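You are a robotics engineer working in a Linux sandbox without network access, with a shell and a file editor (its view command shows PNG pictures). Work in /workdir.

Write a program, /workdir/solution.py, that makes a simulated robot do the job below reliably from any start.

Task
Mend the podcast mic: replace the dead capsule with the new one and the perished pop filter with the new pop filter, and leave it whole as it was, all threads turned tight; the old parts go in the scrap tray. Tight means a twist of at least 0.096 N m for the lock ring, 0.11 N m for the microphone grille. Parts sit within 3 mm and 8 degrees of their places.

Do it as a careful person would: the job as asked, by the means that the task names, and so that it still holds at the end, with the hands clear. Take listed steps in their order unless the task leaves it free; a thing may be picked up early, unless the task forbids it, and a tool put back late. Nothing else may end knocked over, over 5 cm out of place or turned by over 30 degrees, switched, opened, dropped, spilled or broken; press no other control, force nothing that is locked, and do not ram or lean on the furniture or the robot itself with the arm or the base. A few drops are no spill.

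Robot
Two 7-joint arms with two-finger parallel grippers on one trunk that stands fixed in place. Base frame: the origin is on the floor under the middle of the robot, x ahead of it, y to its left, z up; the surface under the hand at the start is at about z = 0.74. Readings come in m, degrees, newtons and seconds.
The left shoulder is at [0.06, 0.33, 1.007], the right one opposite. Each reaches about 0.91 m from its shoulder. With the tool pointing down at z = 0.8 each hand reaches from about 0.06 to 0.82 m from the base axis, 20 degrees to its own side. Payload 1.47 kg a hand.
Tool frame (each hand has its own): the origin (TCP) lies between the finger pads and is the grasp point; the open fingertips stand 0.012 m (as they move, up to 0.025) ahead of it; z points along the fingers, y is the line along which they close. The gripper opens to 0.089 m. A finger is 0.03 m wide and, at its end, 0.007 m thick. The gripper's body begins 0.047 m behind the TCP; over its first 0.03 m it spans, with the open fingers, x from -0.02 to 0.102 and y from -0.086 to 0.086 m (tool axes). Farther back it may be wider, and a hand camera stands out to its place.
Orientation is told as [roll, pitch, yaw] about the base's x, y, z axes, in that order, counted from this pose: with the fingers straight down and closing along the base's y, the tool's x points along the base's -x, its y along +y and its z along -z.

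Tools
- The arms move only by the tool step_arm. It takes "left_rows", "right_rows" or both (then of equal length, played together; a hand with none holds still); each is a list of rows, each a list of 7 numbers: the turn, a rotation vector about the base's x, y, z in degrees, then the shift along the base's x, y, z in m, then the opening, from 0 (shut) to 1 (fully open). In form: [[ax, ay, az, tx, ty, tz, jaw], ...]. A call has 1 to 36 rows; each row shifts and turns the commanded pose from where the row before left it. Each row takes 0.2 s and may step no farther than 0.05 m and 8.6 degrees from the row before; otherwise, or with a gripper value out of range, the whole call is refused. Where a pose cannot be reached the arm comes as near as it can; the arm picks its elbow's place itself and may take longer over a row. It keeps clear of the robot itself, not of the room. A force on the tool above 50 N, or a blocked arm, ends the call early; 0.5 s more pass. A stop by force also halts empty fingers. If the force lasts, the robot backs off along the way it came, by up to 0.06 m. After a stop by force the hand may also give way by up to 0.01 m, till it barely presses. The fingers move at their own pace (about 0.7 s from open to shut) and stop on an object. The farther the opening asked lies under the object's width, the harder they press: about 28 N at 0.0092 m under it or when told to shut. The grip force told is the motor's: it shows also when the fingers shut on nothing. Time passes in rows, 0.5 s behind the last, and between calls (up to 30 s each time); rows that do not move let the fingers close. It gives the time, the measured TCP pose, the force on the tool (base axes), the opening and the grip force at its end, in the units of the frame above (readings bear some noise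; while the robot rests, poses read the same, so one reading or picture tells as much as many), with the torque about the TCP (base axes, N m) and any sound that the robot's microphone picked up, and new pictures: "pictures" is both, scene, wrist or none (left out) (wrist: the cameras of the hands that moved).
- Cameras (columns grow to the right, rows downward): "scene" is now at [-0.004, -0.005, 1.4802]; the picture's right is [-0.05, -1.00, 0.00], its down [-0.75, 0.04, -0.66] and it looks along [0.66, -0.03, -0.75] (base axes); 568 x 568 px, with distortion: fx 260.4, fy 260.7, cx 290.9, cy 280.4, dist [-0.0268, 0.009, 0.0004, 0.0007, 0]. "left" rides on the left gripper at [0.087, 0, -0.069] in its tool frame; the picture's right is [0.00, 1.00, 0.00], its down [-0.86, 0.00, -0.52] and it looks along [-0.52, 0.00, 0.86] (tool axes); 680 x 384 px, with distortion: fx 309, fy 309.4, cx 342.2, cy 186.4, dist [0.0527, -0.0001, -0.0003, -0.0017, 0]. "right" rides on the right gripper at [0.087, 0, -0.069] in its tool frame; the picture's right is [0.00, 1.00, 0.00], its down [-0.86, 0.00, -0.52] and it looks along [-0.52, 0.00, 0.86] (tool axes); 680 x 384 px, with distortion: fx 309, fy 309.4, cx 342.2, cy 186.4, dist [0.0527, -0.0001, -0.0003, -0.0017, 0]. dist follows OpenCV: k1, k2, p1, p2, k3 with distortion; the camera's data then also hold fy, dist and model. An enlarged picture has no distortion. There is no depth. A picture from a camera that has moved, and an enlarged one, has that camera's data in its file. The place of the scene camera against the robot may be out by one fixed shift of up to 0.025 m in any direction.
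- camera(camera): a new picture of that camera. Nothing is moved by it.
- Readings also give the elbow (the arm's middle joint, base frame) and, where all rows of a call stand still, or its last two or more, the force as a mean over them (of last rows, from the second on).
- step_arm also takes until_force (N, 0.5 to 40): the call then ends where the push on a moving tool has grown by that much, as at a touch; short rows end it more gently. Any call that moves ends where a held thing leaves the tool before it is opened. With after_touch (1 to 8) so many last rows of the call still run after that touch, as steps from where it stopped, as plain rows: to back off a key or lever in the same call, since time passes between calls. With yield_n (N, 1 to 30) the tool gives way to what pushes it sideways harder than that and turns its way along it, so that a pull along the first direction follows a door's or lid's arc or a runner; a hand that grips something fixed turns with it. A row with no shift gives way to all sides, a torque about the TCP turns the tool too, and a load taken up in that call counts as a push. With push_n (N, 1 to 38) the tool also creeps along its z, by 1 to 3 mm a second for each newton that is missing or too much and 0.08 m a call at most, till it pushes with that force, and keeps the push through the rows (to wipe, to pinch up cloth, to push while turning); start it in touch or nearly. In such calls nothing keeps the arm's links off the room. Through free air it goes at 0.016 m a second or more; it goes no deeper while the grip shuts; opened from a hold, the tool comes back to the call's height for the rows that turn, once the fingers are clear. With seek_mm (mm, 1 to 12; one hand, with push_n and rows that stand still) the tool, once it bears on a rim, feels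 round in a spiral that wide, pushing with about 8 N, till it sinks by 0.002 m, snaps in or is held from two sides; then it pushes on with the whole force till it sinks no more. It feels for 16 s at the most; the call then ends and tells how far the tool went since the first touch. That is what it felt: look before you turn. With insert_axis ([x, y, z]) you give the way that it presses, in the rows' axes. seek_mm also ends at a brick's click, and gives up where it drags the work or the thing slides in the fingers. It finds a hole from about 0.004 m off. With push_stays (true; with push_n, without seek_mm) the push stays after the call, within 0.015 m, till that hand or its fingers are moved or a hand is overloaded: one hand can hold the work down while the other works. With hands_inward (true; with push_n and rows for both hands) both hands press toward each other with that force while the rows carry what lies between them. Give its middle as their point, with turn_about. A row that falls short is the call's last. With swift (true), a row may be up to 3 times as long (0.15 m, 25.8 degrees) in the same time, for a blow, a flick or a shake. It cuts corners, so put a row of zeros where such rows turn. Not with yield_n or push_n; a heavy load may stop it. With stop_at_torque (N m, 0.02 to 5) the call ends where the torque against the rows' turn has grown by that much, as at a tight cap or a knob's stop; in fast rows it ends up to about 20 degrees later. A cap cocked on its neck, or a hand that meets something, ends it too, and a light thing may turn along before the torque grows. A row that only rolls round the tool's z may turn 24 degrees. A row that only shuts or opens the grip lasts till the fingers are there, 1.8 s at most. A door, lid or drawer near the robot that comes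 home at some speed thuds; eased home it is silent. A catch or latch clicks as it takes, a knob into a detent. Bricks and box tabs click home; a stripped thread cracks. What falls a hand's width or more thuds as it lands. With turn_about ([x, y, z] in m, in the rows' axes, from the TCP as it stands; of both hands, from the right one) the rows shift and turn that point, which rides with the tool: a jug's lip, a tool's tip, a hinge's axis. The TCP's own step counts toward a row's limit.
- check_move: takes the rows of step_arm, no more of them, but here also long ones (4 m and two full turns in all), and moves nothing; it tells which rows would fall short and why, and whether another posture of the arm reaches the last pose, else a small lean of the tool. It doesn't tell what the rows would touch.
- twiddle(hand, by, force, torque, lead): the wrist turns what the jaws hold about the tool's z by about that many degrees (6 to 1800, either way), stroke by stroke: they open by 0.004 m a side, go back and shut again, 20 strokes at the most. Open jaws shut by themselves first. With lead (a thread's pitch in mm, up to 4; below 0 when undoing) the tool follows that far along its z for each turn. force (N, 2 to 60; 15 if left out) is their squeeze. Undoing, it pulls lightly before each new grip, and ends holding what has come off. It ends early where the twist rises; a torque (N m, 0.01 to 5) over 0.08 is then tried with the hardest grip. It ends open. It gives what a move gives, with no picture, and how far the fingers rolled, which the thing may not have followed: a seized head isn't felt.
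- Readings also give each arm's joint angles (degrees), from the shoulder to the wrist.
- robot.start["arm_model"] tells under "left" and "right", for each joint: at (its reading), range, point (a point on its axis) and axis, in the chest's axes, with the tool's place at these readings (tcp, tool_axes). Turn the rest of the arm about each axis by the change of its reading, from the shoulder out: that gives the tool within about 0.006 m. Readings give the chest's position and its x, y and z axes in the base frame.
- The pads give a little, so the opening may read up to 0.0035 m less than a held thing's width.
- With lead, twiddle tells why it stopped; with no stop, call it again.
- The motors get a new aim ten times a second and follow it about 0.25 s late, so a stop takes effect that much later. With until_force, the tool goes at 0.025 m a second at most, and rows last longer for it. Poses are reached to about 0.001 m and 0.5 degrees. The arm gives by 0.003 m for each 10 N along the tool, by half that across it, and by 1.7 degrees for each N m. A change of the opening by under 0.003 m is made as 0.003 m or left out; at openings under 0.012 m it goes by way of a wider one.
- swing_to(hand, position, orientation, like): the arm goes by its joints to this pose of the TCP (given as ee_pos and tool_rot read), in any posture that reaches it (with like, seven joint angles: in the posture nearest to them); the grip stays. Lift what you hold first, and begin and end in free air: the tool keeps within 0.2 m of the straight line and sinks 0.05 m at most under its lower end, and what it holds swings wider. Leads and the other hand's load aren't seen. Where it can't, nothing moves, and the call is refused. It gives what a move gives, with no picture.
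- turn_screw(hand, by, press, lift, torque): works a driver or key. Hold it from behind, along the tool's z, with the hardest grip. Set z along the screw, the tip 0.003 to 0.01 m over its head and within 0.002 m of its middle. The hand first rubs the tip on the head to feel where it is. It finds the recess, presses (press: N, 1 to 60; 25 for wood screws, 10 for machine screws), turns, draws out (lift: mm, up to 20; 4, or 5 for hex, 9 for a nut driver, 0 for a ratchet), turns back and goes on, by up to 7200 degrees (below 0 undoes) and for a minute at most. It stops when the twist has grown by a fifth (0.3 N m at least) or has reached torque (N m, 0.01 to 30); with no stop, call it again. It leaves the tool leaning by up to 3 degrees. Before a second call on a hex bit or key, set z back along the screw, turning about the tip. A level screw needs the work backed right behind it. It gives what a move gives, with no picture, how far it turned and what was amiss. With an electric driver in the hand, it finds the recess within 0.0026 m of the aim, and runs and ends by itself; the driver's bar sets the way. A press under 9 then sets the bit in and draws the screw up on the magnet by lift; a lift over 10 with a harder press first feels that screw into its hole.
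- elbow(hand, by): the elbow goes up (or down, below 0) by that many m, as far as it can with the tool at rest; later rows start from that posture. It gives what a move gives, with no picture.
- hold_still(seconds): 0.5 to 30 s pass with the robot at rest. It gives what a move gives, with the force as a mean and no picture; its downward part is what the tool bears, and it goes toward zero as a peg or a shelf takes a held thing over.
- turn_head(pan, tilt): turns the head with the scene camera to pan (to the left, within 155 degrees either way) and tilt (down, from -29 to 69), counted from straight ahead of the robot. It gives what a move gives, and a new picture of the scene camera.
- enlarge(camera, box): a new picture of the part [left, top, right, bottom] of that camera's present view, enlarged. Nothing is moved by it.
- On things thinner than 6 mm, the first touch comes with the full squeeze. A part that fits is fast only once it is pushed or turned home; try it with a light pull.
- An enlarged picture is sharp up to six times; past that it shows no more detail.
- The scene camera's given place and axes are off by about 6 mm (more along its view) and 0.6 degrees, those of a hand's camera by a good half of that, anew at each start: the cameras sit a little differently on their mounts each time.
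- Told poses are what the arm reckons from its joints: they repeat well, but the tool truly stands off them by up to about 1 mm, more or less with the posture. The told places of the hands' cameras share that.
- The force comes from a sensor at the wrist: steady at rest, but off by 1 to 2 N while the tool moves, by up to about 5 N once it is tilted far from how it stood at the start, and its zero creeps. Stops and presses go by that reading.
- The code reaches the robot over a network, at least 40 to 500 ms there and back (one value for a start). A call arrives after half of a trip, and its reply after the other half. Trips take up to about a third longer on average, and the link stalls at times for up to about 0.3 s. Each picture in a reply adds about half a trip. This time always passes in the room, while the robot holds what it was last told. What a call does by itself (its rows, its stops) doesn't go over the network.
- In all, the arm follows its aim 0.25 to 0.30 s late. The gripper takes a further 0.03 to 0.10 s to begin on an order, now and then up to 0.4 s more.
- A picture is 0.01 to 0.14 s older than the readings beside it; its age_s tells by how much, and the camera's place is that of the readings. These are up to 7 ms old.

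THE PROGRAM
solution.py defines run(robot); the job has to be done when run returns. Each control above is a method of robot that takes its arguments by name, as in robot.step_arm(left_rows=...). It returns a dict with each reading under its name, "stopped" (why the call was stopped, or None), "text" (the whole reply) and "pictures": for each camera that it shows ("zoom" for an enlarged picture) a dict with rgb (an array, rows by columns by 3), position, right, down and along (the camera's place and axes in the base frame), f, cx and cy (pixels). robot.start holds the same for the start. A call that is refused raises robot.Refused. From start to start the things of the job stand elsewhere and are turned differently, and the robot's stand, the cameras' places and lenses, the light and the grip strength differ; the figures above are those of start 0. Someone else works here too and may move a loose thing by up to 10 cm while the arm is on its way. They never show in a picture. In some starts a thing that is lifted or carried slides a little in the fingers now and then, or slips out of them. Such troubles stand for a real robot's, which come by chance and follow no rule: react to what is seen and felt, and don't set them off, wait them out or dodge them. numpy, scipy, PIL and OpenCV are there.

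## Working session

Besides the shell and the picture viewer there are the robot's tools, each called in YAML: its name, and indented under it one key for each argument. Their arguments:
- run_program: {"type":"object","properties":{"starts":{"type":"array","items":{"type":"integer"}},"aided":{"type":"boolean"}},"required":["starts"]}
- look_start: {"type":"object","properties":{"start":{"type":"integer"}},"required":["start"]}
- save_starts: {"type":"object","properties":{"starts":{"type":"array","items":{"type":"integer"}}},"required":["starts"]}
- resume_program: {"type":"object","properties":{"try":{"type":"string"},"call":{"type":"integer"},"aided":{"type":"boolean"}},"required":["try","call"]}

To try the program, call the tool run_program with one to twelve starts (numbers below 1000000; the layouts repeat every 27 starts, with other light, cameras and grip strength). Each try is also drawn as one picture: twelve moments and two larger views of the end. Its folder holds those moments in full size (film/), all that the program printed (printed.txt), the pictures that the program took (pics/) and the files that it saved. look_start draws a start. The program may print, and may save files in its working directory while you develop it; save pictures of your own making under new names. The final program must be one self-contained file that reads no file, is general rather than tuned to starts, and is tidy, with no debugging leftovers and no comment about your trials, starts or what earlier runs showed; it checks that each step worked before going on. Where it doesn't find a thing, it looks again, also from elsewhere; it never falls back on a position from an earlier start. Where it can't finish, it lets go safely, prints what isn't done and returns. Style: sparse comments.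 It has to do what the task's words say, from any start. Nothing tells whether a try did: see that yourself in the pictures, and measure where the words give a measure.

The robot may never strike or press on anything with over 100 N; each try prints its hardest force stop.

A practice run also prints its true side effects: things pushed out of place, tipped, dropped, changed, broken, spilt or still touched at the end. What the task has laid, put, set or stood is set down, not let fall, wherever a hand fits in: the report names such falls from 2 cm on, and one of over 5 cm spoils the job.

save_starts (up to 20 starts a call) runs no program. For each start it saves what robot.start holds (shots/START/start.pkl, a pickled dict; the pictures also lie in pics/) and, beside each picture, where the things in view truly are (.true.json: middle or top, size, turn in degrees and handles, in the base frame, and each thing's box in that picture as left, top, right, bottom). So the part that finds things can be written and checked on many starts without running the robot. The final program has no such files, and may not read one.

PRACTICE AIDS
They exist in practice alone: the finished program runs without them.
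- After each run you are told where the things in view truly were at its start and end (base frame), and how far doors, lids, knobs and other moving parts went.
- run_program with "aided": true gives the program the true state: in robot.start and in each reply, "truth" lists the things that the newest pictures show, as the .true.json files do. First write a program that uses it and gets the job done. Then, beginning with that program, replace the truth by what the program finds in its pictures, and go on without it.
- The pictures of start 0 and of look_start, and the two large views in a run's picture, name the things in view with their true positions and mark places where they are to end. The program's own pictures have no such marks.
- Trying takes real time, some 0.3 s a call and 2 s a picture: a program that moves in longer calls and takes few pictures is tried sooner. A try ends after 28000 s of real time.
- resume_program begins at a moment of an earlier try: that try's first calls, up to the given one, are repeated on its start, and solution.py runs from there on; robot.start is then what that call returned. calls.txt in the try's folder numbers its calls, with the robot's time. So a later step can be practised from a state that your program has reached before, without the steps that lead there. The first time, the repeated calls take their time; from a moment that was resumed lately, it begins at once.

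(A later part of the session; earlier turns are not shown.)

View /workdir/pics/a.png

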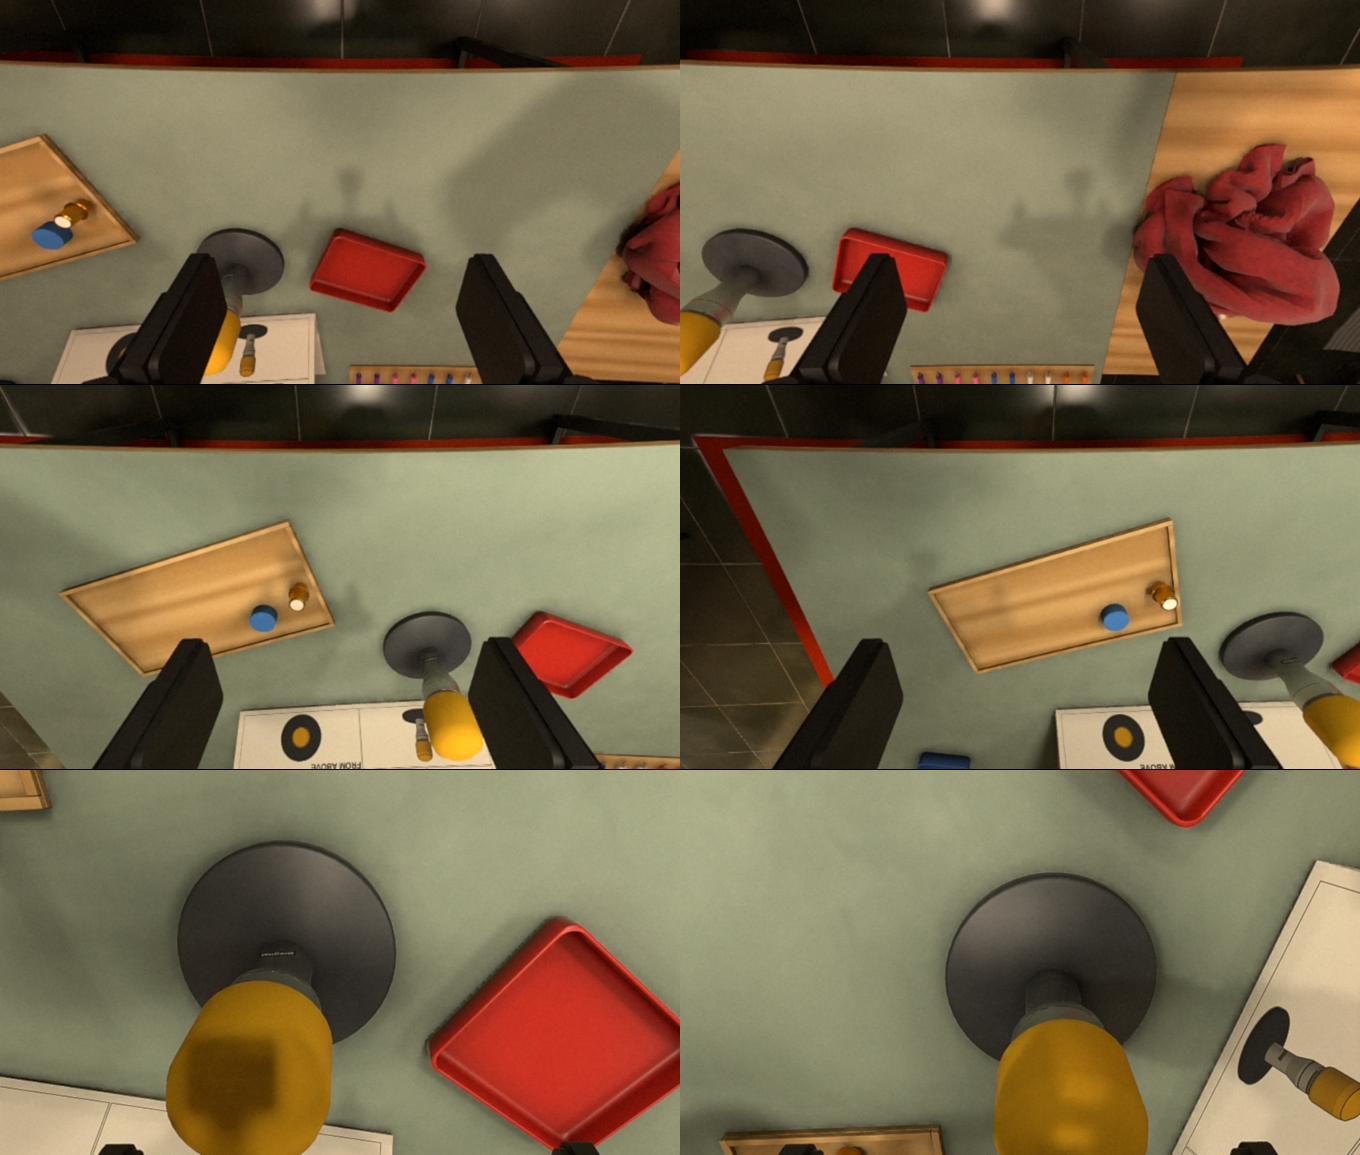

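```bash
cd /workdir; grep '^#' runs/047_start1/log.txt | cut -c1-230
```

```text
# ==== STEP get_ready t 0.0 call 3
# SIGHT new capsule True [0.5887, -0.0947, 0.746] err[2.7, -6.7, -0.1] tilt0 q0.87 d[5.7, 6.6, 0.0] t0.0 | col[0.39, -0.73, -0.62, 0.04] n131 True
# SIGHT new pop filter True [0.5371, -0.2161, 0.746] err[2.1, -5.1, 0.0] tilt0 q0.93 d[0.8, -0.3, 0.0] t0.0 | col[-0.42, 0.51, -0.01, 0.0] n74 True
# SURVEY mic [0.633, 0.099] tray 0.0073 [0.5326, 0.3361] [-0.3328, 0.943] [-0.0098, -0.2231, 4.5122, 0.0] [-0.023, -0.1997, 4.6084, 0.0]
# CALIB right [1.4182, 1.9212, -4.1011, -3.7291, 0.9895, -0.9274] [0.6189, 0.0985] true [0.619, 0.098, 0.795] yaw -51.0 q0.97 d[-11.5, -2.6, -4.9] t0.0 | q0.93 d[-16.0, -2.9, -3.6] t0.0 | q0.94 d[-16.8, 1.1, -3.7] t0.0 | share 0.9
# CALIB left [3.5471, -1.5328, 2.3616, 0.0542, -6.9773, -0.924] [0.6189, 0.0981] true [0.619, 0.098, 0.795] yaw -51.0 q0.94 d[2.8, 1.0, 2.2] t0.0 | q0.94 d[-1.1, 2.4, 2.0] t0.0 | q0.92 d[-2.2, -1.1, 1.9] t0.0 | share 0.95 apart [-
# ==== STEP take_off foam windshield t 50.0 call 31
# MIC [0.619, 0.0981] true [0.619, 0.098, 0.795] yaw -51.0 q0.90 d[0.4, -0.1, 0.0] t0.0
# INSPECT foam windshield True held [0.1, -0.1, 31.2] err[0.7, 0.7, -2.5] tilt0 q0.76 d[3.4, -0.4, 5.3] t6.9 | col[0.34, -0.79, -0.96, 0.03] n91 True
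# INSPECT foam windshield True held [0.1, -0.1, 31.2] err[-0.1, 1.2, -3.0] tilt0 q0.82 d[2.4, -0.4, 9.4] t4.8 | col[0.34, -0.89, -0.6, 0.03] n81 True
# SIGHT foam windshield True [0.4951, 0.0328, 0.74] err[0.1, 0.8, 0.5] tilt0 q0.98 d[-0.2, 0.0, 0.0] t0.0 | col[0.34, -0.96, -0.59, 0.03] n208 True
# ==== STEP take_off grille t 78.8 call 48
# MIC [0.619, 0.0982] true [0.619, 0.098, 0.795] yaw -51.0 q0.86 d[-0.0, 0.2, 0.0] t0.0
# INSPECT grille True held [0.2, -0.1, 47.0] err[-0.2, 0.9, -0.5] tilt0 q0.70 d[-0.0, 0.1, 10.2] t0.2
# INSPECT grille True held [0.2, -0.1, 47.0] err[0.3, 1.1, -0.9] tilt0 q0.78 d[-0.2, -0.0, 9.7] t0.4
# SIGHT grille True [0.5013, 0.174, 0.74] err[0.3, -0.0, 0.5] tilt0 q0.72 d[0.1, 0.1, 0.0] t0.0 | col[0.09, 0.01, -0.45, 0.26] n215 True
# ==== STEP take_off perished pop filter t 145.8 call 81
# MIC [0.6191, 0.0981] true [0.619, 0.098, 0.795] yaw -51.0 q0.87 d[0.2, -0.1, 0.0] t0.0
# INSPECT perished pop filter True held [0.0, -0.2, 41.3] err[0.1, 0.4, 17.2] tilt0 q0.61 d[0.1, -0.0, -7.3] t1.4 | col[0.31, -0.14, -1.15, 0.05] n69 True
# !! inspect raised the perished pop filter slipped out of the fingers
# MIC [0.619, 0.0983] true [0.619, 0.098, 0.795] yaw -51.0 q0.34 d[0.2, 0.1, -7.4] t1.5 | q0.89 d[-0.1, 0.3, 0.0] t0.0
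# ONMIC perished pop filter 0.0001 err[0.0, 0.3, 0.0] tilt0 q0.95 d[0.0, 0.0, -2.9] t0.0 | col[0.35, -0.17, -1.44, 0.04] n72 True
# MIC [0.619, 0.0983] true [0.619, 0.098, 0.795] yaw -51.0 q0.88 d[-0.1, 0.1, 0.0] t0.0
# INSPECT perished pop filter True held [0.1, 0.1, 32.3] err[-0.3, 0.8, 0.1] tilt0 q0.93 d[-0.1, 0.0, 1.7] t0.6 | col[0.33, -0.21, -1.35, 0.04] n66 True
# INSPECT perished pop filter True held [0.1, 0.1, 32.3] err[-0.6, -0.1, -0.2] tilt0 q0.93 d[-0.1, -0.0, 5.0] t1.0 | col[0.32, -0.03, -1.61, 0.04] n66 True
# SIGHT perished pop filter True [0.5368, 0.3179, 0.744] err[-0.2, 0.9, 0.0] tilt0 q0.94 d[0.1, 0.3, 0.0] t0.0 | col[0.35, -0.32, -0.72, 0.02] n72 True
# ==== STEP take_off resonator cap t 198.6 call 117
# MIC [0.619, 0.0983] true [0.619, 0.098, 0.795] yaw -51.0 q0.89 d[-0.0, -0.0, 0.0] t0.0
# INSPECT resonator cap True held [0.1, -0.0, 26.2] err[0.0, -0.1, -0.2] tilt0 q0.95 d[-0.0, 0.0, 4.2] t0.5
# INSPECT resonator cap True held [0.1, -0.0, 26.2] err[-0.8, 0.0, 0.1] tilt1 q0.94 d[-0.0, 0.0, 4.3] t0.7
# SIGHT resonator cap True [0.4343, 0.1145, 0.74] err[-0.7, 0.5, 0.3] tilt0 q0.96 d[-0.3, 0.1, 0.0] t0.0 | col[0.12, -0.02, -0.58, 0.04] n72 True
# ==== STEP take_off lock ring t 225.9 call 135
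# MIC [0.6191, 0.0984] true [0.619, 0.098, 0.795] yaw -51.0 q0.89 d[0.2, 0.4, 0.0] t0.0
# INSPECT lock ring True held [-0.0, 0.0, 28.0] err[0.1, 0.3, 0.6] tilt0 q0.92 d[0.0, -0.0, 4.7] t0.1
# INSPECT lock ring True held [-0.0, 0.0, 28.0] err[-0.3, 1.3, 0.3] tilt0 q0.92 d[0.0, 0.0, 4.7] t0.2
# SIGHT lock ring True [0.6478, 0.2376, 0.74] err[0.8, 0.6, 0.6] tilt0 q0.90 d[0.1, 0.3, 0.0] t0.0 | col[0.05, -0.02, -0.6, 0.03] n118 True
# ==== STEP take_off damping ring t 294.6 call 170
# MIC [0.619, 0.0983] true [0.619, 0.098, 0.795] yaw -51.0 q0.92 d[-0.2, -0.3, 0.0] t0.0
# INSPECT damping ring True held [0.0, -0.0, 26.5] err[0.2, 1.0, 0.1] tilt0 q0.94 d[0.0, -0.0, 3.9] t0.1
# INSPECT damping ring True held [0.0, -0.0, 26.5] err[0.1, 0.7, -0.3] tilt0 q0.95 d[-0.0, 0.0, 3.9] t0.1
# SIGHT damping ring True [0.5685, 0.2277, 0.74] err[0.5, 0.7, 0.5] tilt0 q0.97 d[0.4, -0.2, 0.0] t0.0 | col[-0.32, -0.18, -1.6, 0.07] n52 True
# ==== STEP take_off dead capsule t 323.3 call 187
# MIC [0.619, 0.0982] true [0.619, 0.098, 0.795] yaw -51.0 q0.89 d[-0.0, -0.3, 0.0] t0.0
# INSPECT dead capsule True held [-0.2, 0.0, 45.0] err[0.1, 0.5, -1.2] tilt0 q0.83 d[-0.1, 0.0, 7.6] t0.2
# INSPECT dead capsule True held [-0.2, 0.0, 45.0] err[-0.4, 0.2, -0.9] tilt1 q0.86 d[-0.0, -0.1, 7.5] t0.1
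# SIGHT dead capsule True [0.531, 0.3664, 0.744] err[0.0, 0.4, -0.1] tilt0 q0.92 d[0.1, -0.1, 0.0] t0.0 | col[0.19, -0.0, -1.17, 0.04] n115 True
# ==== STEP scrap dead capsule t 351.3 call 204
# ==== STEP scrap perished pop filter t 351.3 call 204
# ==== STEP put_on new capsule t 351.3 call 204
# SIGHT new capsule True [0.5864, -0.0872, 0.746] err[0.4, 0.8, -0.1] tilt0 q0.91 d[-2.3, 7.5, 0.0] t0.0 | col[0.31, -0.52, -0.73, 0.04] n113 True
# SIGHT new capsule True [0.5865, -0.087, 0.746] err[0.5, 1.0, -0.1] tilt0 q0.90 d[0.1, 0.3, 0.0] t0.0 | col[0.3, -0.35, -0.82, 0.03] n118 True
# MIC [0.619, 0.0984] true [0.619, 0.098, 0.795] yaw -51.0 q0.89 d[0.2, 0.5, 0.0] t0.0
# INSPECT new capsule True held [-0.1, -0.0, 45.1] err[-0.1, 1.6, 0.6] tilt1 q0.87 d[-0.1, 0.0, 6.8] t0.9
# ONMIC new capsule -0.0007 err[1.0, 0.4, -0.1] tilt0 q0.72 d[0.0, 0.0, -3.7] t0.0 | col[0.18, -0.22, -0.61, 0.03] n102 True
# ==== STEP put_on damping ring t 393.5 call 225
# SIGHT damping ring True [0.5685, 0.2274, 0.74] err[0.5, 0.4, 0.5] tilt0 q0.97 d[-0.1, -0.3, 0.0] t0.0 | col[-0.35, -0.26, -1.54, 0.07] n52 True
# SIGHT damping ring True [0.5686, 0.2275, 0.74] err[0.6, 0.5, 0.5] tilt0 q0.98 d[0.1, 0.2, 0.0] t0.0 | col[-0.35, -0.35, -1.38, 0.05] n50 True
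# MIC [0.6188, 0.0985] true [0.619, 0.098, 0.795] yaw -51.0 q0.88 d[-0.5, 0.1, 0.0] t0.0
# INSPECT damping ring True held [0.2, 0.0, 25.9] err[-0.4, 0.4, 0.4] tilt0 q0.93 d[-0.0, 0.0, 4.3] t0.6
# ONMIC damping ring -0.0 err[0.8, 1.5, 0.1] tilt0 q0.80 d[0.0, 0.0, -3.0] t0.0 | col[-0.5, -0.43, -0.83, 0.05] n28 True
# ==== STEP put_on lock ring t 432.4 call 246
# SIGHT lock ring True [0.6472, 0.2375, 0.74] err[0.2, 0.5, 0.6] tilt0 q0.89 d[-0.6, -0.1, 0.0] t0.0 | col[0.1, -0.04, -0.72, 0.06] n118 True
# SIGHT lock ring True [0.6473, 0.2373, 0.74] err[0.3, 0.3, 0.6] tilt0 q0.91 d[0.1, -0.2, 0.0] t0.0 | col[0.09, -0.06, -0.71, 0.05] n119 True
# MIC [0.6189, 0.0983] true [0.619, 0.098, 0.795] yaw -51.0 q0.91 d[0.3, -0.5, 0.0] t0.0
# INSPECT lock ring True held [0.1, -0.0, 28.1] err[-0.1, 0.0, 0.2] tilt0 q0.90 d[-0.0, 0.0, 5.4] t0.3
# INSPECT lock ring True held [-0.2, -0.0, 24.3] err[1.5, 0.2, -0.5] tilt3 q0.68 d[-0.4, 0.0, 9.0] t2.1
# INSPECT lock ring True held [-0.2, -0.0, 24.3] err[0.9, 0.6, -0.4] tilt3 q0.77 d[-0.6, 0.1, 5.0] t0.9
# SIGHT lock ring True [0.5688, -0.0335, 0.74] err[0.8, 0.5, 0.6] tilt0 q0.94 d[-1.3, -0.1, 0.0] t0.0 | col[0.09, -0.04, -0.61, 0.05] n120 True
# SIGHT lock ring True [0.5678, -0.0335, 0.74] err[-0.2, 0.5, 0.6] tilt0 q0.87 d[-1.0, -0.0, 0.0] t0.0 | col[0.09, -0.04, -0.62, 0.05] n120 True
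# SIGHT lock ring True [0.5681, -0.0334, 0.74] err[0.1, 0.6, 0.6] tilt0 q0.91 d[0.3, 0.2, 0.0] t0.0 | col[0.08, -0.03, -0.71, 0.05] n118 True
# MIC [0.619, 0.0984] true [0.619, 0.098, 0.795] yaw -51.0 q0.91 d[0.2, 0.3, 0.0] t0.0
# INSPECT lock ring True held [0.0, 0.0, 28.3] err[0.1, 0.9, 0.2] tilt0 q0.88 d[-0.0, 0.0, 5.4] t0.2
# SCREW lock ring 1317.9969
# ONMIC lock ring -0.0003 err[0.0, 0.4, 0.6] tilt0 q0.81 d[0.0, 0.0, -3.3] t0.0 | col[0.16, -0.04, -0.8, 0.05] n71 True
# ==== STEP put_on resonator cap t 607.9 call 323
# SIGHT resonator cap True [0.4347, 0.1145, 0.74] err[-0.3, 0.5, 0.3] tilt0 q0.95 d[0.5, 0.1, 0.0] t0.0 | col[0.12, -0.02, -0.52, 0.05] n72 True
# SIGHT resonator cap True [0.4344, 0.1144, 0.74] err[-0.6, 0.4, 0.3] tilt0 q0.96 d[-0.4, -0.1, 0.0] t0.0 | col[0.11, 0.01, -0.52, 0.03] n72 True
# MIC [0.6189, 0.0982] true [0.619, 0.098, 0.795] yaw -51.0 q0.89 d[-0.3, -0.5, 0.0] t0.0
# INSPECT resonator cap True held [0.7, 0.0, 26.1] err[-0.6, -0.1, 0.6] tilt0 q0.93 d[-0.1, 0.0, 4.4] t0.6
# ONMIC resonator cap 0.0013 err[-0.1, 0.2, -0.4] tilt0 q0.92 d[0.0, 0.0, -1.7] t0.0 | col[0.14, -0.04, -0.62, 0.05] n72 True
# ==== STEP put_on new pop filter t 642.7 call 343
# SIGHT new pop filter True [0.5346, -0.2106, 0.746] err[-0.4, 0.4, 0.0] tilt0 q0.97 d[-2.5, 5.5, 0.0] t0.0 | col[-0.41, 0.49, -0.32, 0.01] n72 True
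# SIGHT new pop filter True [0.5346, -0.2105, 0.746] err[-0.4, 0.5, 0.0] tilt0 q0.97 d[-0.0, 0.1, 0.0] t0.0 | col[-0.38, 0.48, -0.51, 0.01] n70 True
# INSPECT new pop filter True held [-0.5, -0.0, 29.1] err[-0.8, 0.7, 0.0] tilt0 q0.93 d[-0.0, -0.0, 5.3] t0.3 | col[-0.36, 0.48, -0.36, 0.02] n65 True
# SIGHT new pop filter True [0.4361, 0.1117, 0.74] err[0.1, 0.7, 0.0] tilt0 q0.99 d[-0.0, -0.2, 0.0] t0.0 | col[-0.41, 0.5, -0.1, 0.0] n72 True
# SIGHT new pop filter True [0.4362, 0.1119, 0.74] err[0.2, 0.9, 0.0] tilt0 q0.96 d[0.1, 0.1, 0.0] t0.0 | col[-0.39, 0.44, -0.89, 0.03] n72 True
# SIGHT new pop filter True [0.4365, 0.1116, 0.74] err[0.5, 0.6, 0.0] tilt0 q0.97 d[0.4, -0.2, 0.0] t0.0 | col[-0.33, 0.43, -0.76, 0.04] n72 True
# MIC [0.6189, 0.0984] true [0.619, 0.098, 0.795] yaw -51.0 q0.91 d[0.1, 0.4, 0.0] t0.0
# INSPECT new pop filter True held [-0.1, 0.0, 29.3] err[0.0, 1.2, 0.5] tilt0 q0.92 d[-0.1, 0.0, 4.7] t0.6 | col[-0.33, 0.45, -1.02, 0.03] n65 True
# ONMIC new pop filter -0.0018 err[-0.1, 1.4, 0.0] tilt0 q0.59 d[0.0, 0.0, -4.8] t0.0 | col[-0.36, 0.43, -1.22, 0.03] n72 True
# ==== STEP put_on grille t 707.0 call 380
# SIGHT grille True [0.5011, 0.174, 0.74] err[0.1, -0.0, 0.5] tilt0 q0.67 d[-0.2, 0.0, 0.0] t0.0 | col[0.09, 0.01, -0.4, 0.24] n215 True
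# SIGHT grille False [0.5011, 0.174, 0.74] err[0.1, -0.0, 0.5] tilt0 q0.71 d[0.6, 0.5, 0.0] t0.0 | col[0.1, -0.0, -0.92, 0.1] n174 False
# SIGHT grille True [0.5011, 0.1745, 0.74] err[0.1, 0.5, 0.5] tilt0 q0.72 d[-0.0, 0.5, 0.0] t0.0 | col[0.09, 0.01, -0.41, 0.24] n215 True
# SIGHT grille False [0.5011, 0.1745, 0.74] err[0.1, 0.5, 0.5] tilt0 q0.70 d[1.3, 0.1, 0.0] t0.0 | col[0.1, -0.0, -0.87, 0.1] n177 False
# SIGHT grille True [0.5012, 0.174, 0.74] err[0.2, 0.0, 0.5] tilt0 q0.74 d[0.2, -0.5, 0.0] t0.0 | col[0.09, 0.01, -0.44, 0.24] n215 True
# SIGHT grille False [0.5012, 0.174, 0.74] err[0.2, 0.0, 0.5] tilt0 q0.67 d[0.2, 0.4, 0.0] t0.0 | col[0.1, 0.0, -0.94, 0.1] n173 False
# SIGHT grille True [0.5011, 0.1741, 0.74] err[0.1, 0.1, 0.5] tilt0 q0.71 d[-0.2, 0.1, 0.0] t0.0 | col[0.1, 0.01, -0.32, 0.24] n215 True
# SIGHT grille True [0.5023, 0.1746, 0.74] err[1.3, 0.6, 0.5] tilt0 q0.70 d[1.2, 0.5, 0.0] t0.0 | col[0.1, -0.0, -0.96, 0.12] n165 True
# MIC [0.6191, 0.0983] true [0.619, 0.098, 0.795] yaw -51.0 q0.92 d[0.3, -0.3, 0.0] t0.0
# INSPECT grille True held [-0.4, 0.0, 46.4] err[0.9, 0.3, 0.3] tilt0 q0.78 d[-0.6, 0.1, 8.2] t1.1
# SCREW grille 1080.0844
# ONMIC grille -0.0004 err[0.1, 0.3, -0.5] tilt0 q0.69 d[0.0, 0.0, -3.4] t0.0 | col[0.11, 0.01, -0.85, 0.25] n224 True
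# ==== STEP put_on foam windshield t 822.3 call 443
# SIGHT foam windshield True [0.4947, 0.033, 0.74] err[-0.3, 1.0, 0.5] tilt0 q0.94 d[-0.3, 0.2, 0.0] t0.0 | col[0.34, -1.0, -0.51, 0.03] n207 True
# SIGHT foam windshield True [0.4951, 0.0331, 0.74] err[0.1, 1.1, 0.5] tilt0 q0.99 d[0.3, 0.1, 0.0] t0.0 | col[0.32, -0.79, -0.68, 0.04] n99 True
# MIC [0.6191, 0.0983] true [0.619, 0.098, 0.795] yaw -51.0 q0.93 d[-0.0, 0.2, 0.0] t0.0
# INSPECT foam windshield True held [-0.3, 0.0, 31.2] err[0.0, 1.5, -1.4] tilt0 q0.81 d[2.5, -0.3, 5.3] t5.2 | col[0.33, -0.87, -0.87, 0.03] n90 True
# ONMIC foam windshield 0.0 err[0.1, 0.3, -0.5] tilt0 q0.85 d[0.0, 0.0, -3.0] t0.0 | col[0.35, -0.98, -0.7, 0.03] n208 True
```

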